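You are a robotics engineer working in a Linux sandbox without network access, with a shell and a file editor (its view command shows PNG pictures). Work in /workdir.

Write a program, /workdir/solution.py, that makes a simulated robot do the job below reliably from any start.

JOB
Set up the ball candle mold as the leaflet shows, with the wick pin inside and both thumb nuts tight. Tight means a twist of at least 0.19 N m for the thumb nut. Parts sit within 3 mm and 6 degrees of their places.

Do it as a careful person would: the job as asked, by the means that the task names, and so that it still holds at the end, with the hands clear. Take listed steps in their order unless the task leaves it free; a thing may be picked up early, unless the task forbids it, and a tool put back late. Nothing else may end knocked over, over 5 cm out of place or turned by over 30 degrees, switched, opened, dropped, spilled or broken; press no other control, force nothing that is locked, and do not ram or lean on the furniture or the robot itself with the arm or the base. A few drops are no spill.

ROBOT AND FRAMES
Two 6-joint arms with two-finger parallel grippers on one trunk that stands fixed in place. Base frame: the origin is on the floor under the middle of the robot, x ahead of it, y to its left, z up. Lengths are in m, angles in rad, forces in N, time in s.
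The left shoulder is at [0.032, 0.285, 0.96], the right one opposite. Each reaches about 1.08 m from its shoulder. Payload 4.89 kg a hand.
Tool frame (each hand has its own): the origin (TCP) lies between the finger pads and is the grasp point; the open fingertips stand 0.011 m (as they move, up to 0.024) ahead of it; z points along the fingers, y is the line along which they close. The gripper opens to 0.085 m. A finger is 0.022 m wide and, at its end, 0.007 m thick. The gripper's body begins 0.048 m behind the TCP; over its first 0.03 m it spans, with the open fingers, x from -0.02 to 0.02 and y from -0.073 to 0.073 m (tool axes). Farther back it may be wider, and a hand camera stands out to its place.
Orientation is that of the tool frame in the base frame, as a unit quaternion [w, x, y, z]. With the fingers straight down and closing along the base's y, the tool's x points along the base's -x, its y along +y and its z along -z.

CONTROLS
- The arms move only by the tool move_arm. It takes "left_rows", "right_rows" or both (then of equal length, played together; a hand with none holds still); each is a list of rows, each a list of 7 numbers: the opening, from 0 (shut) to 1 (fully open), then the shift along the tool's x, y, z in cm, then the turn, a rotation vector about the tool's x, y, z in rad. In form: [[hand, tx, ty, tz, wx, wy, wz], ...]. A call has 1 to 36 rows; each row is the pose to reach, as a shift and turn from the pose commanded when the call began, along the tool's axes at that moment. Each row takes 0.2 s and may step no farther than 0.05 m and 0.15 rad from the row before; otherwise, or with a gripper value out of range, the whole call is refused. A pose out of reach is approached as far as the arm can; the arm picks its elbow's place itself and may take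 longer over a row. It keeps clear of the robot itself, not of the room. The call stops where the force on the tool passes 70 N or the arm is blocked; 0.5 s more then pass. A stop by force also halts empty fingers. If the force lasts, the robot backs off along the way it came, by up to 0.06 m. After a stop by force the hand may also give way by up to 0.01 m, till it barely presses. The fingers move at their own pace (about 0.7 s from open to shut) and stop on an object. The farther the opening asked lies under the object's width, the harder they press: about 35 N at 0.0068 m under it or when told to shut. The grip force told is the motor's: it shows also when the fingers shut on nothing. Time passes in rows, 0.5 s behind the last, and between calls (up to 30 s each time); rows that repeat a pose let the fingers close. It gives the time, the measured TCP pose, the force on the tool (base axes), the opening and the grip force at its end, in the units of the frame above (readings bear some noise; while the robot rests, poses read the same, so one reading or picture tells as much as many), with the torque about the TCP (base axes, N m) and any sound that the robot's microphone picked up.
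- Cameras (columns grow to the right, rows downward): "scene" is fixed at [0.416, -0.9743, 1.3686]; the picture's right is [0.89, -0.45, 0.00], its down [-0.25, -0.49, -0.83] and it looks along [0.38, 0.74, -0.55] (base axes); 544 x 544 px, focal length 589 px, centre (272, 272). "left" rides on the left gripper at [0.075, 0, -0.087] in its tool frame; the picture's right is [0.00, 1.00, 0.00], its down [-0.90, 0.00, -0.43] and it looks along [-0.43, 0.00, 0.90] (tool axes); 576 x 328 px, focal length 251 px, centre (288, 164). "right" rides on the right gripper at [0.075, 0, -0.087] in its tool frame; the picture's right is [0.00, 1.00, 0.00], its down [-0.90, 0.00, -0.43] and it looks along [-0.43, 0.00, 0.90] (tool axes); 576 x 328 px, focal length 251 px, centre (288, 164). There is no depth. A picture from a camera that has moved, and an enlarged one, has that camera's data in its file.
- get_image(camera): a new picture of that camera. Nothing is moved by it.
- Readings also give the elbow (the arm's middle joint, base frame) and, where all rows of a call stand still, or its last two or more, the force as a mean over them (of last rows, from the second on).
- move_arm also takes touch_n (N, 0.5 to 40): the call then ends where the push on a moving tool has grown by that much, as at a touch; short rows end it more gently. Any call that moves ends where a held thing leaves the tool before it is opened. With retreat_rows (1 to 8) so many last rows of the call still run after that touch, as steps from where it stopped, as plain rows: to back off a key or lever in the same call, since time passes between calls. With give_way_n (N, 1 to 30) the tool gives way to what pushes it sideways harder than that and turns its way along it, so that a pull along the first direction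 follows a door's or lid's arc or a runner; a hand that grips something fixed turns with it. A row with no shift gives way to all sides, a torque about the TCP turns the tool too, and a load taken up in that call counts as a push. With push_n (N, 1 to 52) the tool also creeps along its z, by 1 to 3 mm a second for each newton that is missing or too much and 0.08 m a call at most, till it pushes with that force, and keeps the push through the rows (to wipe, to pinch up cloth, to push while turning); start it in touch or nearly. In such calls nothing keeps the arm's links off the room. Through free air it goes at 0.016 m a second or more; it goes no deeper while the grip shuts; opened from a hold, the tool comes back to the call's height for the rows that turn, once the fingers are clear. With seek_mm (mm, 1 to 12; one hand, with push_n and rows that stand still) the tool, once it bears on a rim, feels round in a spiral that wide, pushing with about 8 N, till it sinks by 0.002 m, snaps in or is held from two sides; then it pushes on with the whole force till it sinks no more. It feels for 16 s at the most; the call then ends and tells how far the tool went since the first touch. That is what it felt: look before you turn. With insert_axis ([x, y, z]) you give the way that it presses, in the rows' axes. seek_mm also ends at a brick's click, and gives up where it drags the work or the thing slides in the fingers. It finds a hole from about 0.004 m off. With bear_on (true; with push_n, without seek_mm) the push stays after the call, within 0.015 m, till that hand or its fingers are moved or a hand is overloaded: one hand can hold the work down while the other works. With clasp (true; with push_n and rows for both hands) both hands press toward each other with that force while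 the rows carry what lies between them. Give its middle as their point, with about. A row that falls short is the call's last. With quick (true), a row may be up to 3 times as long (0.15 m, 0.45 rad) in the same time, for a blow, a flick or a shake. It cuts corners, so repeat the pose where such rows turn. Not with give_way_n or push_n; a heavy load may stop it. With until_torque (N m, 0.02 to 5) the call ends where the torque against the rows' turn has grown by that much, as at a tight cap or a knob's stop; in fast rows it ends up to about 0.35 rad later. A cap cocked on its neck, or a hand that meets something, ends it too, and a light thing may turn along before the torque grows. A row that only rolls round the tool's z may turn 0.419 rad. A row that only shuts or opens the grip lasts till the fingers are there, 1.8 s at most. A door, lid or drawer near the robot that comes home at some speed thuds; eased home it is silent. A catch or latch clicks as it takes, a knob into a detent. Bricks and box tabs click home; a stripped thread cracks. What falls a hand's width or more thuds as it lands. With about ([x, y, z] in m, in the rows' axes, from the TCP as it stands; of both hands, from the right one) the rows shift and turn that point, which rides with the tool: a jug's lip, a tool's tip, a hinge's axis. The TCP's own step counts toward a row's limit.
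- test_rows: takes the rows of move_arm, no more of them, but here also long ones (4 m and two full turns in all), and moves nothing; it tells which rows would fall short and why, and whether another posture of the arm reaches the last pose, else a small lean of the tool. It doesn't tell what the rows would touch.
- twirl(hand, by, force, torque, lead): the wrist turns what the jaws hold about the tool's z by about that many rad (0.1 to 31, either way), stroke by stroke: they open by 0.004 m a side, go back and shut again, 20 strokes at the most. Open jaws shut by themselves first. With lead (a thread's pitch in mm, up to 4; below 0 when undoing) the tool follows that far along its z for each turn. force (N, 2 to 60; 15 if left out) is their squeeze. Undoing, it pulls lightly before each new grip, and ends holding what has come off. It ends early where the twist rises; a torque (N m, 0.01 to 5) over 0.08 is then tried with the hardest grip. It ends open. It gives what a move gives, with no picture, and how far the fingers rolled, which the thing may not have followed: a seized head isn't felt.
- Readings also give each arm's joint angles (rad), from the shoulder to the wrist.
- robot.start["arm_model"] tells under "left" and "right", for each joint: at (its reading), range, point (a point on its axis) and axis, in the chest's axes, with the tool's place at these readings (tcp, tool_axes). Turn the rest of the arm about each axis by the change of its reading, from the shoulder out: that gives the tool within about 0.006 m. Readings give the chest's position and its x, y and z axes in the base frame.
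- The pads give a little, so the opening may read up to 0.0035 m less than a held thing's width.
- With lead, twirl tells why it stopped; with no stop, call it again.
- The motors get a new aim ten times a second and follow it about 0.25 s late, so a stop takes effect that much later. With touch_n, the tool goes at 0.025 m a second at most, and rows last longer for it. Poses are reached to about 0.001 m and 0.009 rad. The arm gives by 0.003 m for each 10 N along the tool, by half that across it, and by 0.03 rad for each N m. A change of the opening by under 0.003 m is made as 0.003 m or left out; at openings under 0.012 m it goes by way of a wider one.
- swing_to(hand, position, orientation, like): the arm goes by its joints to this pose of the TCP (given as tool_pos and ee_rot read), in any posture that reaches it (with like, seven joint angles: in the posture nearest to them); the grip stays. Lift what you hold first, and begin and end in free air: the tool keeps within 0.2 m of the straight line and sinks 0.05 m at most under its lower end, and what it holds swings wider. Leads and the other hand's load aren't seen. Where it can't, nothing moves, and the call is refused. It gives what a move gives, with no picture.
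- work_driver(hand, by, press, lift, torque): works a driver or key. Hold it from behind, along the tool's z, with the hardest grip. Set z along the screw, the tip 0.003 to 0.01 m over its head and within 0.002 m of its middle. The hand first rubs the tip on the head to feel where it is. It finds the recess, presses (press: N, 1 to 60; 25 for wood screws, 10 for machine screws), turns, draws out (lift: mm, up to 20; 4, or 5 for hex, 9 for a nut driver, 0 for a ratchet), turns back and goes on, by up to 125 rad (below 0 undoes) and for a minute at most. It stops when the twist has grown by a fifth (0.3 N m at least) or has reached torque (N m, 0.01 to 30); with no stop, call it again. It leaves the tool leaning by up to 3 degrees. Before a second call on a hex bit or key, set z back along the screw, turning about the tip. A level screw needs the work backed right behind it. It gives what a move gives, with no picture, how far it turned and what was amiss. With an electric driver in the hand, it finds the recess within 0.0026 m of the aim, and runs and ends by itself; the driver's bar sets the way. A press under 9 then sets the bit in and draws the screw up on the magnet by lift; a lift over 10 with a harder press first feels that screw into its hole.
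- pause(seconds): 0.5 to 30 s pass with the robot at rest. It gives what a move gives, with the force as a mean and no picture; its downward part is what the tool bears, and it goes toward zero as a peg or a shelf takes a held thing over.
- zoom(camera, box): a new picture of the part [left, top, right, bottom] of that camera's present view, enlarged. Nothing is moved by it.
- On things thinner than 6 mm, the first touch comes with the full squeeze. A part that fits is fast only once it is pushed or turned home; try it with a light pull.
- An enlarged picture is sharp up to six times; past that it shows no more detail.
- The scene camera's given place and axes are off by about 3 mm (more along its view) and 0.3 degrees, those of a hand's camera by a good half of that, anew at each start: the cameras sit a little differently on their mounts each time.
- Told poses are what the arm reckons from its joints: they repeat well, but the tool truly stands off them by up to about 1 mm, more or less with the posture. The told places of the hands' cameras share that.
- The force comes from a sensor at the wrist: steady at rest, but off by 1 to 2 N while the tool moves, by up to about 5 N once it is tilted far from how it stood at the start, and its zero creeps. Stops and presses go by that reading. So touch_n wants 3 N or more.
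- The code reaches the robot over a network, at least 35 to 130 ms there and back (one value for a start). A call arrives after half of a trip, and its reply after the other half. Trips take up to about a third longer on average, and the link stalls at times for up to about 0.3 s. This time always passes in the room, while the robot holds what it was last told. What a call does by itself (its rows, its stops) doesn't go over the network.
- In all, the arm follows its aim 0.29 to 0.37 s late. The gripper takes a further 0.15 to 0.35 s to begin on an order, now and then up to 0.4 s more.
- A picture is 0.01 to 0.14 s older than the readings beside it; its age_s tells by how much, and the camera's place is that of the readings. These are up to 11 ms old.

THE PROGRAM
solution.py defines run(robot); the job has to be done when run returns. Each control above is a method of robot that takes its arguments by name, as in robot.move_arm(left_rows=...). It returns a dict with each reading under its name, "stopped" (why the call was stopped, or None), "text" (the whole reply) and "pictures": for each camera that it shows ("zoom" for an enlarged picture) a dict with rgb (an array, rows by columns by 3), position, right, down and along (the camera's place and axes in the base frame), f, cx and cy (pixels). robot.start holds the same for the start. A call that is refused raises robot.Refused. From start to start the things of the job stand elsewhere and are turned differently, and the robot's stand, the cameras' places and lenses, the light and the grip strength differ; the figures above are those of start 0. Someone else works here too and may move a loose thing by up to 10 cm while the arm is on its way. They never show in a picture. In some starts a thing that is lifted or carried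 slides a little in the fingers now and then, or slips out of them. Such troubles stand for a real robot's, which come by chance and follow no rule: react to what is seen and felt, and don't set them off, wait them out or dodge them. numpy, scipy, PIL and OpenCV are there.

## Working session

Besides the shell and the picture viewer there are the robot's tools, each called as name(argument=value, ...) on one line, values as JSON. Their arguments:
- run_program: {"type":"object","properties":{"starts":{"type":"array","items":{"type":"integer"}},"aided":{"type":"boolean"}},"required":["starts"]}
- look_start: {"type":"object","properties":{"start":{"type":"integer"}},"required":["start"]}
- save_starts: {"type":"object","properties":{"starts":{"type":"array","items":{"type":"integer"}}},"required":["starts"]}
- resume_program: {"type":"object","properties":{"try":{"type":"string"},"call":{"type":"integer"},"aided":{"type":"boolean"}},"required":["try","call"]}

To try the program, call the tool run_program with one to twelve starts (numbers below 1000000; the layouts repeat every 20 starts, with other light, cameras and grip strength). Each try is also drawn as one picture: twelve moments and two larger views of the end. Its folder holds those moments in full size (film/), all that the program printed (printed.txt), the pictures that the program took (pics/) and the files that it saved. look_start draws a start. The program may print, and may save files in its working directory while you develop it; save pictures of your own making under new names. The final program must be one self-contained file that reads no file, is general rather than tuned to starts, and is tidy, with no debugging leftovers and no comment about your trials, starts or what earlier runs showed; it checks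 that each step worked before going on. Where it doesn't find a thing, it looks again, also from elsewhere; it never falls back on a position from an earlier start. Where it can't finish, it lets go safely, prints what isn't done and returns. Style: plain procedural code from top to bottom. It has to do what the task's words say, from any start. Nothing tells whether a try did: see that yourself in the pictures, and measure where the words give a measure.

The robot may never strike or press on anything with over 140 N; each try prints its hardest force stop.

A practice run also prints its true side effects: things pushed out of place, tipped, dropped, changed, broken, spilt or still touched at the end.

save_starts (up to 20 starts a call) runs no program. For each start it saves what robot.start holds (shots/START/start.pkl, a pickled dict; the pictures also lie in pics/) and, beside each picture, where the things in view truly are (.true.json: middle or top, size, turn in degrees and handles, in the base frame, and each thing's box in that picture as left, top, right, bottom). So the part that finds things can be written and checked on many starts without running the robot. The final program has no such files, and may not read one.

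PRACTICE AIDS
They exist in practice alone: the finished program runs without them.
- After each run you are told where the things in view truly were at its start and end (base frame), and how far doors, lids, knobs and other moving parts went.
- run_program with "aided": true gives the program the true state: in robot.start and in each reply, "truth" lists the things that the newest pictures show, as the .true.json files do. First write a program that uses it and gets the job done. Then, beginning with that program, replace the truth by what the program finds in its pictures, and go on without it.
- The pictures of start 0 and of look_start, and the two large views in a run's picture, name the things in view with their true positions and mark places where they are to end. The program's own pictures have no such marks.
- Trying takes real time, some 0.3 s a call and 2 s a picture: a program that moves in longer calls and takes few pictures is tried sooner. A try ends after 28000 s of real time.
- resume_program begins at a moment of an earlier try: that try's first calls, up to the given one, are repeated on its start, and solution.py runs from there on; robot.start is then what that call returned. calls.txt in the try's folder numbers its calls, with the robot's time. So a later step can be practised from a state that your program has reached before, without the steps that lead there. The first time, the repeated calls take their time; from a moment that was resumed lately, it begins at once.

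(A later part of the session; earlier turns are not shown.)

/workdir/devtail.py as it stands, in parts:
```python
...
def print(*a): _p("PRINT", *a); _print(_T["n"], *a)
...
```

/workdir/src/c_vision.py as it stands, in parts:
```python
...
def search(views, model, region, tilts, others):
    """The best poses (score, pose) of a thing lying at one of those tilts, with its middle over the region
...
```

```bash
cd /workdir && cat src/g_job.py devtail.py
```

```text
# ---------------------------------------------------------------- handling the parts

def reach_for(robot, name, way):
    """Puts the open fingers round a part, looking at it from just above and again before they shut."""
    hand, arm, grip = way.hand, ARMS[way.hand], way.grip
    arm.grip, arm.held = grip, way.held
    travel(robot, hand, moved(THINGS[name] @ np.linalg.inv(way.held), way.lift), grip.opening)
    before = THINGS[name]
    score, THINGS[name] = refine(look_at(robot, [name]), name, before)
    tool = THINGS[name] @ np.linalg.inv(way.held)
    if score < FAIR or apart(before, THINGS[name])[0] > 0.006 or apart(before, THINGS[name])[1] > 0.25:
        raise Setback(f"the {name} is not where it was")
    settle(robot, hand, moved(tool, UP * 0.025))
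    if collides(moved(tool, -UP * MM), grip.width, skins([name]), MM) or hand_balls(hand, tool, grip.width)[0][:4, 2].min() < BENCH + 0.004:
        tool = moved(tool, -UP * 0.003)
    touched = follow(robot, hand, [moved(tool, UP * 0.008)], 0.004, touch_n=5) or follow(robot, hand, [tool], 0.0015, touch_n=4)
    if touched and arm.tool[2, 3] > tool[2, 3] + 0.0055:
        raise Setback(f"the fingers have met something on the way to the {name}")
    before = THINGS[name]
    score, THINGS[name] = refine(look_at(robot, [name]), name, before, 0.0015)
    if score < FAIR or apart(before, THINGS[name])[0] > 0.004:
        raise Setback(f"the {name} has moved")


def take(robot, name, way):
    """Grips a part and checks that the fingers hold it."""
    arm = ARMS[way.hand]
    reach_for(robot, name, way)
    set_fingers(robot, way.hand, max(0, way.grip.width - 0.011))
    if abs(arm.width - way.grip.width) > min(0.004, 0.6 * way.grip.width):
        raise Setback(f"the fingers have not got hold of the {name}")
    arm.load, arm.held = name, np.linalg.inv(arm.tool) @ THINGS[name]
    arm.held[1, 3] -= to_base(arm.held, way.grip.point)[1]


def release(robot, hand):
    arm = ARMS[hand]
    THINGS[arm.load], arm.load = arm.tool @ arm.held, None
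    set_fingers(robot, hand, arm.grip.opening)


def measure_load(robot, hand, bases):
    """Sees how the part now lies in the hand, and where the things are that it is to sit on."""
    arm, name = ARMS[hand], ARMS[hand].load
    guess = THINGS[name] = arm.tool @ arm.held
    views = look_at(robot, [name, *bases])
    for base in bases:
        score, place = max(refine(views, base, THINGS[base], 0.0015), refine(views, base, THINGS[base], 0.004),
                           key=lambda find: find[0])
        if score > FAIR:
            THINGS[base] = place
        elif base == "stand":
            raise Setback("the stand is not where it was")
    best, pivot = 0, pose(to_base(guess, arm.grip.point), turn_between(np.eye(4), arm.tool))
    for scale, tries in ((1, 60), (3, 300), (5, 300)):
        if best < SURE:
            slack = scale * np.array([0.002, 0.0005, 0.002, 0.02, 0.06, 0.04])
            place, score = fit(views, SHAPES[name], guess, slack, others_than(name), pivot, tries)
            if score > 1.1 * best:
                best, THINGS[name] = score, place
    if best < FAIR:
        raise Setback(f"the {name} cannot be made out in the hand")
    arm.held = np.linalg.inv(arm.tool) @ THINGS[name]


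def line_up(robot, hand, goal, height, bases):
    """Brings the held part, by sight, to that height straight over a goal given in the stand's frame, or
    over its seat. Gives the tool's pose with the part down there."""
    arm, name = ARMS[hand], ARMS[hand].load
    for _ in range(4):
        measure_load(robot, hand, bases)
        place = nearest_alike(name, THINGS[name], moved(seat(name), UP * release_gap(name)) if goal is None else goal)
        tool = place @ np.linalg.inv(arm.held)
        if not np.isfinite(strain(hand, np.array([tool, moved(tool, UP * height)]), arm.width, 0.816)).all() \
                or collides(moved(tool, UP * 0.003), arm.width, skins([name]), 0) or name in NUTS and bases and tool[2, 2] > -0.99:
            raise Setback(f"the {name} lies badly in the hand")
        distance, angle = apart(THINGS[name], moved(place, UP * height))
        settle(robot, hand, moved(tool, UP * height))
        if distance < 0.004 and angle < 0.06:
            return tool
    raise Setback(f"the {name} keeps shifting in the hand")


def set_down(robot, hand, goal):
    """Sets the held part down on the bench."""
    arm = ARMS[hand]
    travel(robot, hand, moved(goal, UP * 0.02) @ np.linalg.inv(arm.held))
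    tool = line_up(robot, hand, goal, 0.02, [])
    follow(robot, hand, [moved(tool, -UP * 0.004)], 0.0015, touch_n=4)
    release(robot, hand)


def start_thread(robot, hand):
    """Turns the held nut on the stud's tip under a light push. Tells whether it then withstands a light pull."""
    arm = ARMS[hand]
    start, axis = arm.tool, pose((arm.tool @ arm.held)[:3, 3])
    turning = axis @ spin(-np.arange(18) * 0.125) @ np.linalg.inv(axis) @ start
    follow(robot, hand, turning[1:], push_n=4)
    height = arm.tool[2, 3]
    follow(robot, hand, [moved(arm.tool, UP * 0.012)], 0.001, touch_n=6)
    if arm.tool[2, 3] < height + 0.007:
        return True
    follow(robot, hand, moved(turning[::-1], UP * 0.012))
    return False


def put_in_seat(robot, hand, goal):
    """Lowers the held part into its seat by touch, and lets go once it is seen or felt to sit there."""
    arm, name = ARMS[hand], ARMS[hand].load
    bases, height, entry = list(dict.fromkeys(["stand", SEATS[name][3]])), coming_height(name), SEATS[name][2] + 0.006
    travel(robot, hand, moved(goal, UP * height) @ np.linalg.inv(arm.held))
    if height > entry + 0.01:
        settle(robot, hand, moved(line_up(robot, hand, None, height, bases), UP * entry))
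        height = entry
    for attempt in range(5):
        tool = line_up(robot, hand, None, height, bases)
        if attempt:
            tool = moved(tool, 0.8 * MM * spin(2.4 * attempt)[:3, 0])
            settle(robot, hand, moved(tool, UP * height))
        follow(robot, hand, [moved(tool, -UP * (0.001 if release_gap(name) else 0.004))], 0.0015, touch_n=4)
        if name in NUTS:
            sits = start_thread(robot, hand)
        else:
            measure_load(robot, hand, bases)
            sits = is_seated(name, min(0.004, 0.7 * SEATS[name][2]) + release_gap(name))
        if sits:
            return release(robot, hand)
        follow(robot, hand, [moved(arm.tool, UP * (tool[2, 3] + height - arm.tool[2, 3]))], 0.005)
    raise Setback(f"the {name} will not go into its seat")


def let_go(robot, hand):
    """After a setback: puts down what the hand still holds, on the free bench if it can, and goes home."""
    arm = ARMS[hand]
    try:
        if arm.load:
            name, place = arm.load, arm.tool @ arm.held
            turn = pose(turn=turn_between(np.eye(4), nearest_alike(name, place, np.eye(4)) if tilt_of(place) < 0.6 else place))
            goals, costs = free_spots(name, spin(np.array([-1, -0.5, 0, 0.5, 1])) @ turn)
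            tools = moved(goals, UP * release_gap(name)) @ np.linalg.inv(arm.held)
            costs = costs + strain(hand, moved(tools, UP * 0.02), arm.grip.opening)
            for k in np.argsort(costs):
                if arm.load and np.isfinite(costs[k]) and not collides(moved(tools[k], UP * 0.01), arm.grip.opening, skins([name]), 0.003):
                    travel(robot, hand, moved(tools[k], UP * 0.02))
                    break
            follow(robot, hand, [moved(arm.tool, UP * (BENCH - 0.003 - arm.tool[2, 3]))], 0.002, touch_n=4)
    except Setback as why:
        print(why)
    if arm.load:
        release(robot, hand)
    elif arm.grip and arm.opening < arm.grip.width:
        set_fingers(robot, hand, arm.grip.opening)
    try:
        go_home(robot, hand)
    except Setback:
        follow(robot, hand, [moved(arm.tool, [-0.03, 0, 0.1]), *glide(hand, moved(arm.tool, [-0.03, 0, 0.1]), home(hand), 0)], touch_n=15)
        set_fingers(robot, hand, OPEN)


# ---------------------------------------------------------------- the job

def lies_over(name, points):
    """Whether a part lies over any of the points, or close beside them."""
    if name not in THINGS:
        return False
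    skin = to_base(THINGS[name], SHAPES[name].skin)
    distance, nearest = cKDTree(points[:, :2]).query(skin[:, :2])
    return ((distance < 0.004) & (skin[:, 2] > points[nearest, 2])).any()


def move_part(robot, name):
    """Takes a part to its seat, or, where that can't be done as it lies, to a better place on the bench. Later
    parts that lie in its way are set aside first."""
    look_elsewhere(robot, name)
    model = SHAPES[name]
    needed = np.vstack([to_base(place, model.skin) for place in (THINGS[name], seat(name))])
    in_way = [other for other in PARTS[PARTS.index(name) + 1:] if lies_over(other, needed)]
    way = None if in_way else plan_to_seat(name)
    if way:
        take(robot, name, way)
        put_in_seat(robot, way.hand, way.goal)
    else:
        name = in_way[-1] if in_way else name
        way = plan_on_bench(name)
        take(robot, name, way)
        set_down(robot, way.hand, way.goal)
    go_home(robot, way.hand)


def slide_stand(robot, seated):
    """Slides the stand nearer, holding it by the lower half or the dome, if its studs are hard to reach."""
    handle = "dome" if "dome" in seated else "lower half" if seated == ["lower half"] else None
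    way = handle and stud_excess(THINGS["stand"]) > 0 and plan_stand_move(handle, seated)
    if not way:
        return False
    arm = ARMS[way.hand]
    take(robot, handle, way)
    arm.load, start, end = None, arm.tool, way.goal @ np.linalg.inv(arm.held)
    shift, turn = (end - start)[:3, 3] * [1, 1, 0], turn_between(start, end) * UP
    play = 0.003 * unit(shift), 0.02 * unit(turn)
    follow(robot, way.hand, [moved(start, shift + play[0], turn + play[1])], 0.003, touch_n=25)
    set_fingers(robot, way.hand, way.grip.opening)
    stand = arm.tool @ np.linalg.inv(start) @ THINGS["stand"]
    THINGS["stand"] = pose(np.append(stand[:2, 3], BENCH), turn_between(np.eye(4), stand) * UP)
    move_with_stand(seated)
    go_home(robot, way.hand)
    return True


def tighten(robot, name):
    """Turns a nut till it takes the twist. Tells whether it did so at once, being tight already."""
    way = plan(name, THINGS[name][None], np.zeros(1), 0, to_turn=True)
    if not way:
        raise Setback(f"the {name} cannot be reached")
    reach_for(robot, name, way)
    rolled = 0
    for _ in range(4):
        reply = note(robot.twirl(hand=way.hand, by=18, lead=1.0, torque=TWIST))
        rolled += abs(reply["fingers rolled"])
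        if reply["stopped"]:
            break
    THINGS[name] = moved(THINGS[name], -UP * min(rolled / (2 * np.pi) * MM, THINGS[name][2, 3] - BENCH - 0.055))
    go_home(robot, way.hand)
    return "torque asked for" in (reply["stopped"] or "") and rolled < 2 and THINGS[name][2, 3] < BENCH + 0.0575


def run(robot):
    THINGS.clear()
    SHAPES.update(make_shapes())
    for hand in SIDES:
        ARMS[hand] = SimpleNamespace(offset=np.zeros(3), home_offset=np.zeros(3), mount=np.eye(4), opening=OPEN,
                                     load=None, grip=None)
    note(robot.start)
    for hand, arm in ARMS.items():
        picture = robot.start["pictures"][hand]
        arm.lens, arm.f = np.linalg.inv(arm.tool) @ camera_of(picture), picture["f"]
        arm.frame = np.array(picture["rgb"].shape[1::-1], float)
    calibrated, seated, loose, setbacks = False, [], list(NUTS), []
    for _ in range(60):
        try:
            for hand in ARMS:
                go_home(robot, hand)
            if not calibrated:
                calibrate(robot)
                calibrated = True
            seated = survey(robot, seated, [name for name in NUTS if name not in loose])
            missing = [name for name in PARTS if name not in seated]
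            if loose and slide_stand(robot, seated):
                continue
            if loose and missing in ([], ["cup"]):
                loose = loose[1:] + ([] if tighten(robot, loose[0]) else loose[:1])
            elif missing:
                move_part(robot, missing[0])
            else:
                print("The mold is set up.")
                return
        except (Setback, robot.Refused) as why:
            print(f"Setback: {why}")
            setbacks.append(str(why))
            for hand in ARMS:
                let_go(robot, hand)
            if setbacks.count(str(why)) > 5:
                break
    print("Not done:", ", ".join([f"placing the {name}" for name in PARTS if name not in seated]
                                 + [f"tightening the {name}" for name in loose]))


# ======== development logging (not part of the final program)
import pickle as _pk, time as _tm, traceback as _tb
_f = open("out.txt", "w"); _T = {"t": 0, "n": 0, "truth": [], "t0": _tm.time()}; _LOG = []; _VIEWS = []
np.set_printoptions(precision=1, suppress=True, linewidth=200)
_N = {'stand': 'mold stand', 'lower half': 'lower mold half', 'wick pin': 'wick pin', 'gasket': 'red gasket', 'dome': 'domed mold half', 'first nut': 'thumb nut', 'second nut': 'thumb nut', 'cup': 'yellow pouring cup', 'board': 'parts board'}
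def _p(*a): _f.write("[%d %.0f] " % (_T["n"], _T["t"]) + " ".join(str(x) for x in a) + "\n"); _f.flush()
_print = print
def print(*a): _p("PRINT", *a); _print(_T["n"], *a)
def _ps(P): return "(%.0f %.0f %.1f y%.0f t%.0f)" % (*(P[:3, 3] * 1e3), np.degrees(np.arctan2(P[1, 0], P[0, 0])), np.degrees(tilt_of(P)))
def _err(name, P):
    e = _errv(name, P)
    return "" if e is None else "err %s y%.0f T%d" % (e[0] * 1e3, e[1], e[2])
def _errv(name, P):
    L = [t for t in _T["truth"] if t["name"] == _N[name]]
    if not L: return None
    sk = to_base(P, SHAPES[name].skin); H = {"stand": 62, "lower half": 34, "wick pin": 108, "gasket": 3, "dome": 42, "cup": 35, "board": 15}.get(name, 26) * MM
    c = to_base(P, UP * H / 2); t = min(L, key=lambda t: np.linalg.norm(c - t["centre"]))
    per = 1e-9 if SHAPES[name].is_round else 90 if name == "board" else 180
    return c - t["centre"], (np.degrees(np.arctan2(P[1, 0], P[0, 0])) - t["yaw"] + per / 2) % per - per / 2, t["tilt"]
class _Spy:
    def __init__(s, robot): s.r = robot; s.start = robot.start; s.Refused = robot.Refused
    def __getattr__(s, name):
        def f(**kw):
            kw = _fault(s, name, kw)
            r = getattr(s.r, name)(**kw); _T["n"] += 1; _T["t"] = r.get("t", _T["t"])
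            if r.get("truth"): _T["truth"] = r["truth"] + ([t for t in _T["truth"] if t["name"] not in [u["name"] for u in r["truth"]]])
            h = kw.get("hand") or ("left" if "left_rows" in kw else "right")
            if name != "zoom":
                _LOG.append(("call", _T["n"], name, kw, {k: v for k, v in r.items() if k not in ("pictures", "truth")}))
                if r["stopped"] or name == "twirl" or "sound" in r["text"] or "push_n" in kw:
                    _p("   ", name, h, "F", r.get(h + "_contact_force"), "M", r.get(h + "_moment"), "w", r.get(h + "_opening"), r.get("fingers rolled", ""), (r["stopped"] or "")[:75], r.get("sound", ""))
            else: _T["pic"] = r["pictures"]["zoom"]
            return r
        return f
def _fault(s, name, kw):
    return kw
def _wrap(fn, after):
    g = globals()[fn]
    def w(*a, **k):
        t0 = _tm.process_time(); r = g(*a, **k); after(r, _tm.process_time() - t0, *a, **k); return r
    globals()[fn] = w
def _ids(views): return [v.n for v in views]
def _look(v, dt, robot, hand, pts):
    v.n = _T["n"]; _LOG.append(("view", v.n, hand, {k: x for k, x in _T["pic"].items() if k != "rgb"}, v.camera.copy(), v.hands, dict(THINGS), list(_T["truth"])))
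_wrap("look", _look)
_S = {"on": 0, "L": []}
def _refine(r, dt, views, name, guess, slack=0.003):
    _LOG.append(("refine", _T["n"], _ids(views), name, guess, slack, r, dict(THINGS)))
    if _S["on"]: _S["L"].append((name, r[0], r[1]))
    else: _p("  refine", name, "%.2f" % r[0], _ps(r[1]), _err(name, r[1]))
_wrap("refine", _refine)
_wrap("search", lambda r, dt, views, model, region, tilts, others: _p("  search", region, np.round(tilts[:2], 1), ["%.2f" % s for s in sorted([s for s, _ in r])[::-1][:3]], "%.0fs" % dt))
_update0 = update
def update(robot, views, names):
    _S["on"], _S["L"] = 1, []
    try: _update0(robot, views, names)
    finally: _S["on"] = 0
    out = []
    for name in names:
        if name not in THINGS: out.append("%s:LOST(%s)" % (name, " ".join("%.2f" % s for n, s, P in _S["L"] if n == name))); continue
        if name == "stand" and _T.get("upd"): _T["upd"] = [u for u in _T["upd"] if u[0] != "S" or len(u) > 3]
        sc = [s for n, s, P in _S["L"] if n == name and P is THINGS[name]][0]; e = _errv(name, THINGS[name]); k = len([1 for n, s, P in _S["L"] if n == name])
        bad = e is not None and (np.linalg.norm(e[0][:2]) > 2.5e-3 or abs(e[0][2]) > 3e-3 or abs(e[1]) > 3 or abs(np.degrees(tilt_of(THINGS[name])) - e[2]) > 3)
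        out.append("%s%d%s" % (name[0].upper() if name != "second nut" else "N", round(sc * 100), "*" * (k - 1)) + (" !%s %s" % (_ps(THINGS[name]), _err(name, THINGS[name])) if bad else " " + _ps(THINGS[name]) if tilt_of(THINGS[name]) > 0.1 else ""))
    _T["upd"] = _T.get("upd", []) + out
_wrap("fit_mount", lambda r, dt, *a: _p("mount", r[0][:3, 3] * 1e3, turn_between(np.eye(4), r[0]) * 1e3, _ps(r[1]), "%.2f" % r[2]))
_wrap("calibrate", lambda r, dt, *a: _p("offsets", [(a.offset * 1e3, a.home_offset * 1e3) for a in ARMS.values()]))
_wrap("survey", lambda r, dt, *a: (_p("SURVEY", "".join(n[0] if n != "second nut" else "n" for n in r), "%.0fs" % dt, *_T.pop("upd", [])), _LOG.append(("survey", _T["n"], r, dict(THINGS)))))
def _plan(r, dt, name, *a, **k):
    if r:
        tool = THINGS[name] @ np.linalg.inv(r.held); end = r.goal @ np.linalg.inv(r.held)
        _p("PLAN", name, r.hand, "%.2f" % r.cost, r.grip.point * 1e3, "tool", _ps(tool), "end", _ps(end), "%.0fs" % dt)
    else: _p("PLAN", name, None, "%.0fs" % dt)
_wrap("plan", _plan)
_fit0 = fit
def fit(views, model, guess, slack, others=(), frame=None, tries=60):
    r = _fit0(views, model, guess, slack, others, frame, tries)
    if frame is not None:
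        name = [a.load for a in ARMS.values() if a.load][0]
        _LOG.append(("held", _T["n"], _ids(views), name, guess, slack, frame, r, dict(THINGS)))
        _T["held"] = _T.get("held", []) + [(r[1], r[0], guess)]
    return r
_ml0 = measure_load
def measure_load(robot, hand, bases):
    _S["on"], _S["L"], _T["held"], name = 1, [], [], ARMS[hand].load
    try: _ml0(robot, hand, bases)
    finally:
        _S["on"] = 0; P = THINGS[name]; g = _T["held"][0][2] if _T["held"] else P
        _p("  held", "/".join("%.2f" % h[0] for h in _T["held"]), _ps(P), "mv", (P - g)[:3, 3] * 1e3, "%.0f" % np.degrees(apart(g, P)[1]), _err(name, P), *["%s%d %s" % (n[0].upper(), s * 100, _err(n, B)[4:-3]) for n, s, B in _S["L"] if B is THINGS.get(n)])
_wrap("take", lambda r, dt, robot, name, way: _p("TOOK", name, ARMS[way.hand].width))
_wrap("release", lambda r, dt, robot, hand: _p("RELEASED"))
_run0 = run
def run(robot):
    try: _run0(_Spy(robot))
    except Exception: _p(_tb.format_exc()); _print(_tb.format_exc()[-600:])
    finally: _pk.dump(_LOG, open("log2.pkl", "wb")); _print("real %.0fs" % (_tm.time() - _T["t0"]))
```

```bash
cd /workdir && cat build.py ed.py v.sh s.sh cl.py rp.py t6.py; ls runs | tail -30
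```

```text
import sys,glob
s=''.join(open(f).read() for f in sorted(glob.glob('/workdir/src/*.py')))
if 'final' not in sys.argv:
    s+=open('/workdir/devtail.py').read()
    for a in sys.argv[1:]: s+=open(a).read()
open('/workdir/solution.py','w').write(s); compile(s,'solution.py','exec'); print(len(s.split('\n')),'lines')
def sub(f,a,b):
    p='/workdir/'+(f if f.startswith('dev') else 'src/'+f); s=open(p).read(); assert s.count(a)==1,(f,s.count(a),a); open(p,'w').write(s.replace(a,b))
def between(f,a,b,new):
    p='/workdir/'+(f if f.startswith('dev') else 'src/'+f); s=open(p).read(); i=s.index(a); j=s.index(b,i) if b else len(s); open(p,'w').write(s[:i]+new+s[j:])
#!/bin/bash
# condensed log: v.sh run [from] [to]
awk -v a=${2:-0} -v b=${3:-99999} '/^\[[0-9]+ /{n=substr($1,2)+0} {if(n>=a&&n<=b) print}' runs/$1/out.txt | grep -v -E "  search" | sed -e 's/  */ /g' -e 's/stopped in row \([0-9]*\) ([a-z]* hand): the force on the tool.*/touch \1/' | cut -c1-260
#!/bin/bash
# very short log: s.sh run-prefix
for d in runs/$1*; do echo "== $d $(tail -1 $d/out.txt | cut -c1-90)"; grep -E "PRINT Setback|PRINT [a-z]|LOST|!\(|Traceback|Error|left the tool" $d/out.txt | sed -e 's/  */ /g' | cut -c1-${2:-200} | head -${3:-12}; done
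import pickle,sys,numpy as np
L=pickle.load(open(f'/workdir/runs/{sys.argv[1]}/log2.pkl','rb'))
for e in L:
    if e[0]=='call' and int(sys.argv[2])<=e[1]<=int(sys.argv[3]):
        r=e[4]; h=e[3].get('hand') or ('left' if 'left_rows' in e[3] else 'right')
        print(e[1],'%.1f'%r['t'],h,len(e[3].get(h+'_rows',[])),{k:v for k,v in e[3].items() if 'rows' not in k and k!='hand'},r[h+'_tool_pos'],'F',r[h+'_contact_force'],'M',r[h+'_moment'],r[h+'_opening'],(r['stopped'] or '')[:int(sys.argv[4]) if len(sys.argv)>4 else 50])
import glob,pickle,time,json,sys
from PIL import Image
from lg import sheet
for f in sorted(glob.glob('/workdir/src/*.py')): exec(open(f).read())
np.set_printoptions(precision=1,suppress=True,linewidth=170)
SHAPES.update(make_shapes())
for h in SIDES: ARMS[h]=SimpleNamespace(offset=np.zeros(3),tool=home(h),load=None,width=OPEN,opening=OPEN)
def ps(P): return "(%.1f %.1f %.1f y%.0f t%.1f)" % (*(P[:3, 3] * 1e3), np.degrees(np.arctan2(P[1, 0], P[0, 0])), np.degrees(tilt_of(P)))
class Run:
    def __init__(s,run):
        s.run=run; s.L=pickle.load(open(f'/workdir/runs/{run}/log2.pkl','rb')); s.V={e[1]:e for e in s.L if e[0]=='view'}
        s.F=dict(zip(s.V,sorted(glob.glob(f'/workdir/runs/{run}/pics/*_zoom.png'),key=lambda f:int(f.split('/')[-1][:-9]))[-len(s.V):]))
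    def view(s,n):
        _,_,hand,pic,cam,hands,things,truth=s.V[n]
        v=make_view(dict(pic,rgb=np.array(Image.open(s.F[n]).convert('RGB'))),cam,hands)
        v.hand,v.things,v.truth,v.n=hand,things,truth,n; return v
    def at(s,kind,n=None,name=None): return [e for e in s.L if e[0]==kind and (n is None or e[1]==n) and (name is None or e[3]==name)]
def draw(v,things,k=1,names=None):
    im=cv2.resize(np.uint8(v.rgb),None,fx=k,fy=k,interpolation=cv2.INTER_CUBIC); items=[(SHAPES[n],P) for n,P in things.items()]
    for n,P in things.items():
        if names is not None and n not in names: continue
        pts,_=outline(SHAPES[n],P,v.camera[:3,3]); s=visible(v,pts,items)
        for u in project(v,pts[s]):
            x,y=(u+0.5)*k-0.5; cv2.circle(im,(int(x*16),int(y*16)),10,(0,255,0),-1,cv2.LINE_AA,4)
    return im
def crop(v,im,p,k,r):
    u=((project(v,p)+0.5)*k).astype(int); im=np.pad(im,((r,r),(r,r),(0,0))); u=np.clip(u,0,np.array(im.shape[1::-1])-2*r); return im[u[1]:u[1]+2*r,u[0]:u[0]+2*r]
if __name__=='__main__':
    R=Run(sys.argv[1]); ims=[]
    for a in sys.argv[2:]:
        v=R.view(int(a.rstrip('o'))); later=[e for e in R.L if e[0] in('view',) and e[1]>v.n+3]
        ims.append((draw(v,later[0][6] if a.endswith('oo') and later else v.things) if a.endswith('o') else np.uint8(v.rgb),a+v.hand))
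    sheet(ims,'/workdir/pics/a.png',2)
from rp import *
from scipy.optimize import minimize
def rest(name,turn):
    m=SHAPES[name]; pts=np.vstack([m.skin,m.points]); com=m.skin.mean(0); d=-turn[2,:3].copy()
    h=lambda d:((pts-com)@unit(d)).max()
    for k in range(1500):
        e=unit(d+RNG.normal(size=3)*0.02*(1-k/1600))
        if h(e)<h(d): d=e
    w=turn[:3,:3]@d; ax=np.cross(w,-UP); R=pose(turn=unit(ax)*np.arccos(np.clip(-w[2],-1,1)))@turn
    return R
def lay(name,R,xy):
    m=SHAPES[name]; pts=to_base(R,m.skin-m.middle); return pose([*xy,BENCH-pts[:,2].min()])@R@pose(-m.middle)
def scene(name,run='017_start5'):
    T=Run(run).at('survey')[0][3]; THINGS.clear(); THINGS.update(T)
    for n in PARTS[:PARTS.index(name)]: THINGS[n]=seat(n)
if __name__=='__main__':
  for name in sys.argv[2:]:
    name=name.replace('_',' '); res={}
    for k in range(int(sys.argv[1])):
        scene(name,['017_start5','017_start1','017_start3'][k%3]); m=SHAPES[name]
        R=rest(name,pose(turn=Rotation.random(random_state=k).as_rotvec()) if k%4==0 else spin(RNG.uniform(0,7))@pose(turn=(0,m.rests[0] if m.rests else 0,0))@spin(RNG.uniform(0,7)))
        while True:
            xy=RNG.uniform([0.74,-0.2 if name not in('dome','lower half') else -0.1],[0.94,0.05 if name not in('dome','lower half') else 0.2]); P=lay(name,R,xy); pts=to_base(P,m.skin)
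            if free_room(pts,[name]).min()>0.004: break
        THINGS[name]=P; seq='t%.0f'%np.degrees(tilt_of(P)); t0=time.time(); hd=np.degrees(np.arctan2(P[1,2],P[0,2]))
        for step in range(5):
            way=plan_to_seat(name)
            if way: seq+=' seat(%d)'%way.grip.extra; break
            try: way=plan_on_bench(name)
            except Setback: seq+=' FAIL'; break
            G=way.goal; THINGS[name]=lay(name,rest(name,pose(turn=turn_between(np.eye(4),G))),to_base(G,m.middle)[:2])
            seq+=' >%.0f(%d)'%(np.degrees(tilt_of(G)),way.grip.extra)+('=%.0f'%np.degrees(tilt_of(THINGS[name])) if abs(tilt_of(G)-tilt_of(THINGS[name]))>0.1 else '')
        else: seq+=' LOOP'
        print(name[:5],(xy*1e3).round().astype(int),'h%.0f'%hd,seq,'%.0fs'%(time.time()-t0),flush=True)
010_start2
010_start3
010_start4
010_start5
010_start6
010_start7
010_start8
010_start9
011_start15
011_start16
011_start17
011_start18
011_start19
011_start20
012_start0
013_start2
014_start0
014_start2
014_start7
015_start7
016_start0
016_start11
016_start2
016_start7
017_start1
017_start11
017_start3
017_start4
017_start5
017_start7
```

View /workdir/start0/pics/000_scene.png

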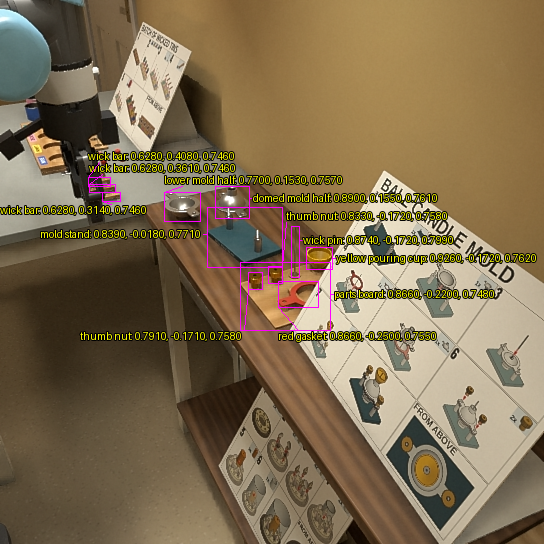

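```bash
cd /workdir && ./s.sh 016 220 14; ./s.sh 017 220 16
```

```text
== runs/016_start0 [496 1030] PRINT The mold is set up.
[97 132] PRINT Setback: the wick pin has slipped out of the fingers
[114 140] SURVEY l 27s S66 B76 L54 W47***** !(916 -101 746.9 y16 t61) err [-1.7 2.7 1. ] y-0 T60 G68 D66 F66 N57 C63
[238 356] move_arm right F [0.1, -0.3, -0.4] M [0.05, -0.01, 0.02] w 0.0144 stopped in row 8 (right hand): the held thing left the tool; the commanded 
[238 356] PRINT Setback: the first nut has slipped out of the fingers
[260 380] move_arm right F [0.0, -0.9, -0.4] M [0.12, 0.03, 0.0] w 0.0141 stopped in row 7 (right hand): the held thing left the tool; the commanded 
[260 380] PRINT Setback: the first nut has slipped out of the fingers
[343 504] PRINT Setback: the stand is not where it was
== runs/016_start11 [363 475] PRINT Not done: placing the first nut, placing the second nut, placing the cup, 
[229 281] PRINT Setback: the dome is not where it was
[330 457] PRINT Setback: the first nut lies badly in the hand
[343 475] PRINT Setback: there is no way to bring the stand within reach
[347 475] PRINT Setback: there is no way to bring the stand within reach
[351 475] PRINT Setback: there is no way to bring the stand within reach
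[355 475] PRINT Setback: there is no way to bring the stand within reach
[359 475] PRINT Setback: there is no way to bring the stand within reach
[363 475] PRINT Setback: there is no way to bring the stand within reach
== runs/016_start2 [444 929] PRINT The mold is set up.
[246 340] PRINT Setback: the stand is not where it was
[247 343] PRINT the hand has not arrived
[278 352] SURVEY lwgd 16s S41**** !(795 -44 740.0 y-46 t0) err [1.9 2.8 0. ] y-0 T0 B69 F43******** N58 C71
[289 385] PRINT Setback: the hand is held back
[290 386] PRINT the hand is held back
== runs/016_start7 [114 41] PRINT Not done: placing the lower half, placing the wick pin, placing the gasket,
[70 41] SURVEY 82s S37** S68 B47** L46******** !(852 -244 786.5 y-180 t180) err [ 75. -407. 12.5] y-87 T0 W61 gasket:LOST(0.00) D50 F63 N61 C70
[70 41] PRINT Setback: there is no way to take the lower half
[78 41] SURVEY 23s S68 B68 L46* !(852 -244 786.5 y-180 t180) err [ 75. -407. 12.5] y-87 T0 W55 gasket:LOST(0.00) D60 F63 N55 C56
[78 41] PRINT Setback: there is no way to take the lower half
[90 41] SURVEY 23s S68 B67 L46* !(852 -244 786.5 y-180 t180) err [ 75. -407. 12.5] y-87 T0 W55 gasket:LOST(0.00 0.00 0.00) D60 F63 N55 C56
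[90 41] PRINT Setback: there is no way to take the lower half
[96 41] SURVEY 22s S68 B68 L47* !(852 -244 786.5 y-180 t180) err [ 74.9 -406.9 12.5] y-87 T0 W55 gasket:LOST() D60 F63 N55 C56
[96 41] PRINT Setback: there is no way to take the lower half
[104 41] SURVEY 21s S68 B68 L47* !(852 -244 786.5 y-180 t180) err [ 75. -407. 12.5] y-87 T0 W55 gasket:LOST(0.19) D60 F63 N55 C56
[104 41] PRINT Setback: there is no way to take the lower half
[114 41] SURVEY 22s S68 B68 L46* !(852 -244 786.5 y-180 t180) err [ 75.2 -406.9 12.5] y-87 T0 W55 gasket:LOST(0.00 0.00) D60 F63 N55 C56
[114 41] PRINT Setback: there is no way to take the lower half
== runs/017_start1 [387 865] PRINT The mold is set up.
[204 291] PRINT Setback: the first nut lies badly in the hand
== runs/017_start11 [423 872] PRINT The mold is set up.
[48 41] SURVEY 16s S53* !(894 -39 740.0 y59 t0) err [ 4.5 -1.7 -0. ] y-0 T0 B59 G69 C84 F66 N63 D64 L64 W63 S72
[279 373] move_arm right F [-0.1, 0.2, -0.3] M [-0.03, -0.02, -0.02] w 0.014 stopped in row 12 (right hand): the held thing left the tool; the commanded 
[279 373] PRINT Setback: the second nut has slipped out of the fingers
== runs/017_start3 [336 472] PRINT Not done: placing the dome, placing the first nut, placing the second nut,
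[86 127] PRINT Setback: the hand has met something
[89 134] move_arm right F [0.6, -0.2, -0.6] M [0.04, 0.12, -0.03] w 0.0 stopped in row 8 (right hand): the held thing left the tool; the commanded 
[89 134] PRINT the wick pin has slipped out of the fingers
[210 303] move_arm left F [-0.1, 0.4, -0.1] M [-0.07, -0.01, -0.02] w 0.0133 stopped in row 18 (left hand): the held thing left the tool; the commanded 
[210 303] PRINT Setback: the dome has slipped out of the fingers
[235 333] PRINT Setback: there is no clear way for the hand
[235 333] PRINT there is no clear way for the hand
[254 358] PRINT Setback: there is no clear way for the hand
[254 358] PRINT there is no clear way for the hand
[275 386] PRINT Setback: there is no clear way for the hand
[275 386] PRINT there is no clear way for the hand
[295 413] PRINT Setback: there is no clear way for the hand
[295 413] PRINT there is no clear way for the hand
[314 438] PRINT Setback: there is no clear way for the hand
[314 438] PRINT there is no clear way for the hand
[333 464] PRINT Setback: there is no clear way for the hand
== runs/017_start4 [91 83] PRINT Not done: placing the lower half, placing the wick pin, placing the gasket, 
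[60 76] move_arm left F [-0.1, 0.1, 0.0] M [-0.04, -0.04, -0.02] w 0.0672 stopped in row 11 (left hand): the held thing left the tool; the commanded 
[60 76] PRINT Setback: the lower half has slipped out of the fingers
[71 83] PRINT Setback: there is no way to take the lower half
[75 83] PRINT Setback: there is no way to take the lower half
[79 83] PRINT Setback: there is no way to take the lower half
[83 83] PRINT Setback: there is no way to take the lower half
[87 83] PRINT Setback: there is no way to take the lower half
[91 83] PRINT Setback: there is no way to take the lower half
== runs/017_start5 [358 854] PRINT The mold is set up.
[210 298] PRINT Setback: the second nut is not where it was
== runs/017_start7 [432 888] PRINT The mold is set up.
[162 215] move_arm right F [-0.5, 0.0, 0.8] M [-0.03, -0.08, -0.03] w 0.0087 stopped in row 7 (right hand): the held thing left the tool; the commanded 
[162 215] PRINT Setback: the gasket has slipped out of the fingers
```

```bash
cd /workdir && ./v.sh 017_start3 0 200 | head -120
```

```text
[17 28] mount [ 0.4 0.5 -1. ] [-1. 1. 0.4] (818 -44 740.0 y88 t0) 0.74
[24 43] mount [-1. -0.8 -0.7] [-0.3 0.1 0.1] (818 -45 740.0 y88 t0) 0.68
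[26 43] refine stand 0.65 (817 -44 740.0 y88 t0) err [-0.1 0.7 0. ] y-0 T0
[26 43] refine stand 0.56 (818 -44 740.0 y88 t0) err [1. 0.9 0. ] y0 T0
[26 43] offsets [(array([ 0. , -0.8, 0. ]), array([ 0.6, -0.2, -0. ])), (array([-0. , 0.8, -0. ]), array([-0.5, -0.4, -0. ]))]
[46 43] SURVEY 16s B58 G63 C80 F69 N68 D60 L64 W60 S67
[46 43] PLAN lower half left 0.14 [ 0. 0. 32.] tool (787 135 777.1 y113 t173) end (817 -44 790.6 y123 t173) 0s
[50 68] refine lower half 0.66 (787 135 740.3 y78 t0) err [-0.1 1.5 0.3] y0 T0
[56 74] refine lower half 0.66 (787 134 740.4 y78 t0) err [-0.1 1.5 0.4] y0 T0
[57 76] TOOK lower half 0.0763
[62 86] held 0.65 (818 -44 781.5 y88 t0) mv [ 0.8 0.3 -0.4] 0 err [0.1 1. 0.5] y0 T0 S61 [0.3 0.6 0. ] y0
[64 92] move_arm left F [-0.2, 0.5, 1.4] M [0.11, 0.0, 0.01] w 0.0763 touch 20
[66 92] held 0.62 (817 -45 754.9 y88 t0) mv [ 0.1 -0.1 0.1] 0 err [ 0.3 1.3 -0.1] y0 T0 S57 [0.3 0.7 0. ] y0
[67 94] RELEASED
[73 101] SURVEY l 2s B73 G63 C57 F65 N61 D57 L54 W51 S63
[73 101] PLAN wick pin right 0.01 [ 0. 0. 65.] tool (822 -173 825.2 y-150 t180) end (818 -45 836.6 y-167 t180) 0s
[76 108] refine wick pin 0.55 (822 -173 745.7 y0 t0) err [0.5 1.3 0.7] y0 T0
[82 116] refine wick pin 0.59 (822 -173 745.3 y0 t0) err [0.6 0.9 0.3] y0 T0
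[83 117] TOOK wick pin 0.0032
[86 127] move_arm right F [0.7, -0.3, -0.4] M [0.04, 0.11, -0.02] w 0.0029 touch 10
[86 127] PRINT Setback: the hand has met something
[89 134] move_arm right F [0.6, -0.2, -0.6] M [0.04, 0.12, -0.03] w 0.0 stopped in row 8 (right hand): the held thing left the tool; the commanded 
[89 134] PRINT the wick pin has slipped out of the fingers
[120 142] SURVEY l 35s S45**** B74 G65 C61 F66 N59 D57 W60******** (781 -15 769.9 y-2 t68) S65 L56
[120 142] PLAN wick pin left 3.04 [ 0. 0. 65.] tool (794 53 814.7 y-73 t142) end (765 12 838.1 y154 t146) 0s
[124 187] refine wick pin 0.58 (780 -13 771.9 y-3 t68) err [1. 1.3 0.3] y-0 T68
[135 198] refine wick pin 0.55 (780 -13 771.6 y-2 t67) err [0.8 1.4 0.4] y0 T68
[136 199] TOOK wick pin 0.0032
[142 211] held 0.45/0.45/0.46 (785 5 770.1 y-131 t4) mv [ 5.4 0.1 -1.1] 4 err [0.6 0. 1. ] y-0 T4 S60 [0.3 0.7 0. ] y-0 L56 [0.1 0.7 0.6] y0
[145 214] held 0.48/0.48/0.48 (778 5 772.2 y-132 t0) mv [-0. -0.2 1. ] 0 err [0.8 0.8 1.2] y0 T0 S61 [0.2 0.8 0. ] y-0 L55 [0.1 0.8 0.4] y-0
[147 219] move_arm left F [0.0, 1.1, 0.7] M [-0.17, 0.0, -0.05] w 0.0029 touch 12
[149 219] held 0.48/0.48/0.48 (779 4 758.8 y-132 t0) mv [-0.6 0.2 -0.2] 0 err [0.2 0.5 0.8] y-0 T0 S59 [1.6 0.7 0. ] y-0 L56 [0. 0.7 0.4] y0
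[150 221] RELEASED
[158 228] SURVEY lw 3s B74 G64 C61 F65 N60 D57 W63* S66 L56
[158 228] PLAN gasket right 1.32 [-54. 0. 1.5] tool (756 -252 776.6 y-179 t165) end (785 -54 815.5 y-86 t165) 0s
[161 236] refine gasket 0.68 (814 -251 754.9 y1 t0) err [0.1 1. 1.4] y-0 T0
[170 245] refine gasket 0.66 (814 -251 754.8 y1 t0) err [0.1 0.7 1.3] y-0 T0
[171 247] TOOK gasket 0.0202
[178 260] held 0.62 (781 5 879.0 y94 t0) mv [ 0.1 0.5 -0.6] 0 err [0.1 1.1 0.5] y-0 T0 S62 [ 1. 0.4 -0. ] y-0
[183 265] held 0.57 (781 4 811.4 y94 t2) mv [ 0.1 -0.5 -1.9] 2 err [0. 0.8 0.9] y-0 T2 S64 [0.7 0.7 0. ] y-0
[188 272] held 0.53 (781 5 792.4 y93 t0) mv [ 0. 0.2 -0. ] 0 err [ 0.2 0.4 -0.1] y-1 T1 S68 [0.7 0.8 0. ] y-0
[189 273] RELEASED
[197 279] SURVEY lwg 2s B74 G65 C61 F65 N59 D57 S68 W65*
[197 279] PLAN dome left 0.22 [ 0. 0. 38.] tool (935 140 797.1 y150 t165) end (777 7 846.4 y154 t165) 0s
```

```bash
cd /workdir && for d in runs/01[2-7]*; do grep -E " held " $d/out.txt | sed -e 's/  */ /g' | python3 -c "
import sys,re
for l in sys.stdin:
    m=re.search(r'mv \[(.*?)\] (\d+)',l); v=[float(x) for x in m.group(1).split()]
    if max(map(abs,v))>2.5 or int(m.group(2))>4: print('$d'[5:],l.strip()[:150])
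"; done; python cl.py 017_start3 83 92 90; python cl.py 017_start3 204 211 60
```

```text
016_start0 [161 244] held 0.54 (839 -18 875.1 y98 t5) mv [ 0. -0.9 -4.5] 5 err [-0.3 0.2 -0.4] y-0 T4 S56 [-0.3 1.3 -0. ] y0
017_start1 [204 291] held 0.55 (803 27 811.5 y13 t9) mv [ 4.5 1.3 -0.7] 9 err [-0.8 -0.2 0.4] y-0 T10 S52 [-1. -0.2 0. ] y0
017_start11 [217 288] held 0.59 (845 -43 874.9 y-103 t1) mv [ 0.1 0.9 -0.3] 7 err [ 0. -0. -0.1] y1 T1 S65 [ 0.6 -0.4 0. ] y0
83 117.4 right 1 {} [0.8223, -0.1738, 0.8248] F [0.1, -0.1, -0.5] M [0.02, 0.01, 0.0] 0.0032 
84 121.1 right 15 {'touch_n': 10} [0.8222, -0.1741, 0.8972] F [0.6, -0.3, -0.9] M [0.03, 0.11, -0.04] 0.0032 
85 123.9 right 10 {} [0.8187, -0.045, 0.8967] F [0.5, -0.7, -0.3] M [0.11, 0.1, -0.04] 0.0029 
86 126.6 right 10 {'touch_n': 8} [0.8183, -0.0457, 0.8615] F [0.7, -0.3, -0.4] M [0.04, 0.11, -0.02] 0.0029 stopped in row 10 (right hand): the force on the tool changed by as much as was asked; the
87 128.2 right 4 {'touch_n': 10} [0.8183, -0.0458, 0.8798] F [-0.1, 0.2, -0.9] M [-0.01, 0.03, -0.03] 0.0029 
88 131.1 right 11 {} [0.7666, 0.083, 0.8788] F [5.0, -4.8, -1.3] M [-0.25, -0.31, 0.21] 0.0061 
89 133.7 right 8 {'touch_n': 8} [0.763, 0.0875, 0.8396] F [0.6, -0.2, -0.6] M [0.04, 0.12, -0.03] 0.0 stopped in row 8 (right hand): the held thing left the tool; the commanded pose is now the
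90 135.0 right 1 {} [0.7628, 0.0873, 0.8397] F [0.6, -0.3, -0.5] M [0.06, 0.13, -0.02] 0.0248 
91 139.7 right 20 {} [0.7034, -0.133, 1.0036] F [-0.1, 0.5, -1.0] M [-0.01, -0.04, -0.04] 0.0853 
92 142.0 right 8 {} [0.68, -0.2216, 1.0697] F [-0.6, 0.3, -1.0] M [-0.01, -0.11, -0.09] 0.0853 
204 292.5 left 1 {} [0.9349, 0.1403, 0.8202] F [-0.1, 1.0, -0.3] M [-0.15, -0.04, -0.02] 0.0403 
205 294.2 left 5 {'touch_n': 5} [0.9345, 0.1406, 0.8032] F [0.2, 0.8, -0.3] M [-0.12, 0.01, -0.01] 0.0403 
206 296.1 left 6 {'touch_n': 4} [0.9345, 0.1407, 0.7954] F [0.1, 0.5, 0.0] M [-0.07, 0.02, -0.02] 0.0403 
209 298.1 left 1 {} [0.9345, 0.1407, 0.7955] F [0.3, 0.7, 0.0] M [-0.12, 0.02, -0.02] 0.023 
210 302.7 left 20 {'touch_n': 10} [0.9348, 0.1412, 0.8819] F [-0.1, 0.4, -0.1] M [-0.07, -0.01, -0.02] 0.0133 stopped in row 18 (left hand): the held thing left the tool;
211 304.2 left 1 {} [0.9348, 0.1412, 0.8816] F [0.0, 0.8, -0.2] M [-0.12, -0.01, -0.04] 0.0403 grep: runs/012_start0/out.txt: No such file or directory
Traceback (most recent call last):
  File "<string>", line 4, in <module>
    m=re.search(r'mv \[(.*?)\] (\d+)',l); v=[float(x) for x in m.group(1).split()]
                                                               ^^^^^^^
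AttributeError: 'NoneType' object has no attribute 'group'
Traceback (most recent call last):
  File "<string>", line 4, in <module>
    m=re.search(r'mv \[(.*?)\] (\d+)',l); v=[float(x) for x in m.group(1).split()]
                                                               ^^^^^^^
AttributeError: 'NoneType' object has no attribute 'group'
grep: runs/015_start7/out.txt: No such file or directory
Traceback (most recent call last):
  File "<string>", line 4, in <module>
    m=re.search(r'mv \[(.*?)\] (\d+)',l); v=[float(x) for x in m.group(1).split()]
                                                               ^^^^^^^
AttributeError: 'NoneType' object has no attribute 'group'
Traceback (most recent call last):
  File "<string>", line 4, in <module>
    m=re.search(r'mv \[(.*?)\] (\d+)',l); v=[float(x) for x in m.group(1).split()]
                                                               ^^^^^^^
AttributeError: 'NoneType' object has no attribute 'group'
Traceback (most recent call last):
  File "<string>", line 4, in <module>
    m=re.search(r'mv \[(.*?)\] (\d+)',l); v=[float(x) for x in m.group(1).split()]
                                                               ^^^^^^^
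AttributeError: 'NoneType' object has no attribute 'group'
Traceback (most recent call last):
  File "<string>", line 4, in <module>
    m=re.search(r'mv \[(.*?)\] (\d+)',l); v=[float(x) for x in m.group(1).split()]
                                                               ^^^^^^^
AttributeError: 'NoneType' object has no attribute 'group'
Traceback (most recent call last):
  File "<string>", line 4, in <module>
    m=re.search(r'mv \[(.*?)\] (\d+)',l); v=[float(x) for x in m.group(1).split()]
                                                               ^^^^^^^
AttributeError: 'NoneType' object has no attribute 'group'
Traceback (most recent call last):
  File "<string>", line 4, in <module>
    m=re.search(r'mv \[(.*?)\] (\d+)',l); v=[float(x) for x in m.group(1).split()]
                                                               ^^^^^^^
AttributeError: 'NoneType' object has no attribute 'group'
```

```bash
cd /workdir && ./v.sh 017_start3 197 260 | head -30; ./v.sh 017_start4 50 72; ./v.sh 017_start1 190 240; ls runs/017_start3 runs/017_start3/film
```

```text
[197 279] SURVEY lwg 2s B74 G65 C61 F65 N59 D57 S68 W65*
[197 279] PLAN dome left 0.22 [ 0. 0. 38.] tool (935 140 797.1 y150 t165) end (777 7 846.4 y154 t165) 0s
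[201 289] refine dome 0.56 (939 138 740.1 y-90 t0) err [-0.3 1.6 0.1] y0 T0
[208 296] refine dome 0.57 (939 138 740.3 y-90 t0) err [-0.4 1.7 0.3] y0 T0
[209 298] TOOK dome 0.023
[210 303] move_arm left F [-0.1, 0.4, -0.1] M [-0.07, -0.01, -0.02] w 0.0133 stopped in row 18 (left hand): the held thing left the tool; the commanded 
[210 303] PRINT Setback: the dome has slipped out of the fingers
[223 310] SURVEY lwg 6s B74 C60 F64 N58 D59** S68 W66* G65
[223 310] PLAN dome left 0.40 [ 0. 0. 38.] tool (945 137 795.8 y162 t156) end (774 6 845.4 y169 t156) 0s
[227 324] refine dome 0.59 (951 135 740.1 y-93 t0) err [-0.8 1.3 0.1] y-0 T0
[234 331] refine dome 0.58 (951 135 740.3 y-93 t0) err [-0.9 1.3 0.3] y-0 T0
[235 333] TOOK dome 0.023
[235 333] PRINT Setback: there is no clear way for the hand
[235 333] PRINT there is no clear way for the hand
[236 334] RELEASED
[244 342] SURVEY lwg 3s B74 C61 F65 N59 D53 S68 W64* G65
[244 342] PLAN dome left 0.38 [ 0. 0. 38.] tool (946 139 796.1 y162 t156) end (774 6 845.4 y169 t156) 0s
[248 352] refine dome 0.60 (952 137 740.3 y-93 t0) err [-0.1 1. 0.3] y-1 T0
[253 357] refine dome 0.58 (952 137 740.4 y-93 t0) err [-0.2 1.1 0.4] y-1 T0
[254 358] TOOK dome 0.0223
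[254 358] PRINT Setback: there is no clear way for the hand
[254 358] PRINT there is no clear way for the hand
[255 360] RELEASED
[52 66] refine lower half 0.70 (783 161 740.0 y-84 t0) err [-0.7 0.1 0. ] y-0 T0
[58 72] refine lower half 0.69 (783 161 740.4 y-84 t0) err [-0.6 0.3 0.4] y-0 T0
[59 74] TOOK lower half 0.0775
[60 76] move_arm left F [-0.1, 0.1, 0.0] M [-0.04, -0.04, -0.02] w 0.0672 stopped in row 11 (left hand): the held thing left the tool; the commanded 
[60 76] PRINT Setback: the lower half has slipped out of the fingers
[71 83] SURVEY 26s B76 G67 C65 F71 N63 D65 L63** (801 174 753.7 y-63 t55) W58 S73
[71 83] PLAN lower half None 0s
[71 83] PLAN lower half None 0s
[71 83] PLAN lower half None 0s
[71 83] PRINT Setback: there is no way to take the lower half
[196 274] held 0.66 (800 27 811.3 y13 t0) mv [ 0.5 -0.1 -0.5] 0 err [0.4 0.5 0.3] y-0 T0 S52 [-1.1 -0.2 0. ] y0
[198 278] move_arm right F [0.2, 0.6, 0.4] M [-0.09, 0.08, 0.02] w 0.024 touch 9
[199 282] move_arm right F [-1.1, -0.3, 4.2] M [-0.05, 0.13, 0.02] w 0.024 
[204 291] held 0.55 (803 27 811.5 y13 t9) mv [ 4.5 1.3 -0.7] 9 err [-0.8 -0.2 0.4] y-0 T10 S52 [-1. -0.2 0. ] y0
[204 291] PRINT Setback: the first nut lies badly in the hand
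[213 307] move_arm right F [-0.5, 1.0, 0.0] M [-0.11, -0.07, 0.01] w 0.0235 touch 13
[214 308] RELEASED
[220 316] SURVEY lwgd 2s B75 C62 F67 N58 S68 D63
[220 316] PLAN first nut left 0.04 [ 0. 0. 21.] tool (766 100 780.0 y-150 t180) end (800 26 840.4 y163 t180) 0s
[224 324] refine first nut 0.63 (766 99 740.9 y-47 t0) err [-0.4 -1. 0.9] y0 T0
[229 329] refine first nut 0.70 (766 99 740.7 y-47 t0) err [-0.4 -1. 0.7] y-0 T0
[230 331] TOOK first nut 0.0235
[236 337] held 0.68 (800 25 811.9 y-92 t1) mv [ 0.3 -0.9 -0.3] 1 err [-0.7 0.3 -0.1] y0 T1 S52 [-0.3 -0.5 0. ] y0
[238 340] move_arm left F [-1.1, -0.1, 0.6] M [0.02, -0.11, 0.0] w 0.0235 touch 9
[239 345] move_arm left F [-1.7, 5.1, 3.6] M [-0.04, -0.11, 0.02] w 0.0235 
[240 346] move_arm left F [0.4, 2.3, -0.6] M [0.02, -0.17, -0.02] w 0.0235 touch 6
runs/017_start3:
calls.txt
film
film.png
log2.pkl
out.txt
pics
printed.txt
solution.py

runs/017_start3/film:
00_0s.png
01_28s.png
02_57s.png
03_72s.png
04_98s.png
05_128s.png
06_159s.png
07_214s.png
08_265s.png
09_312s.png
10_393s.png
11_472s.png
```

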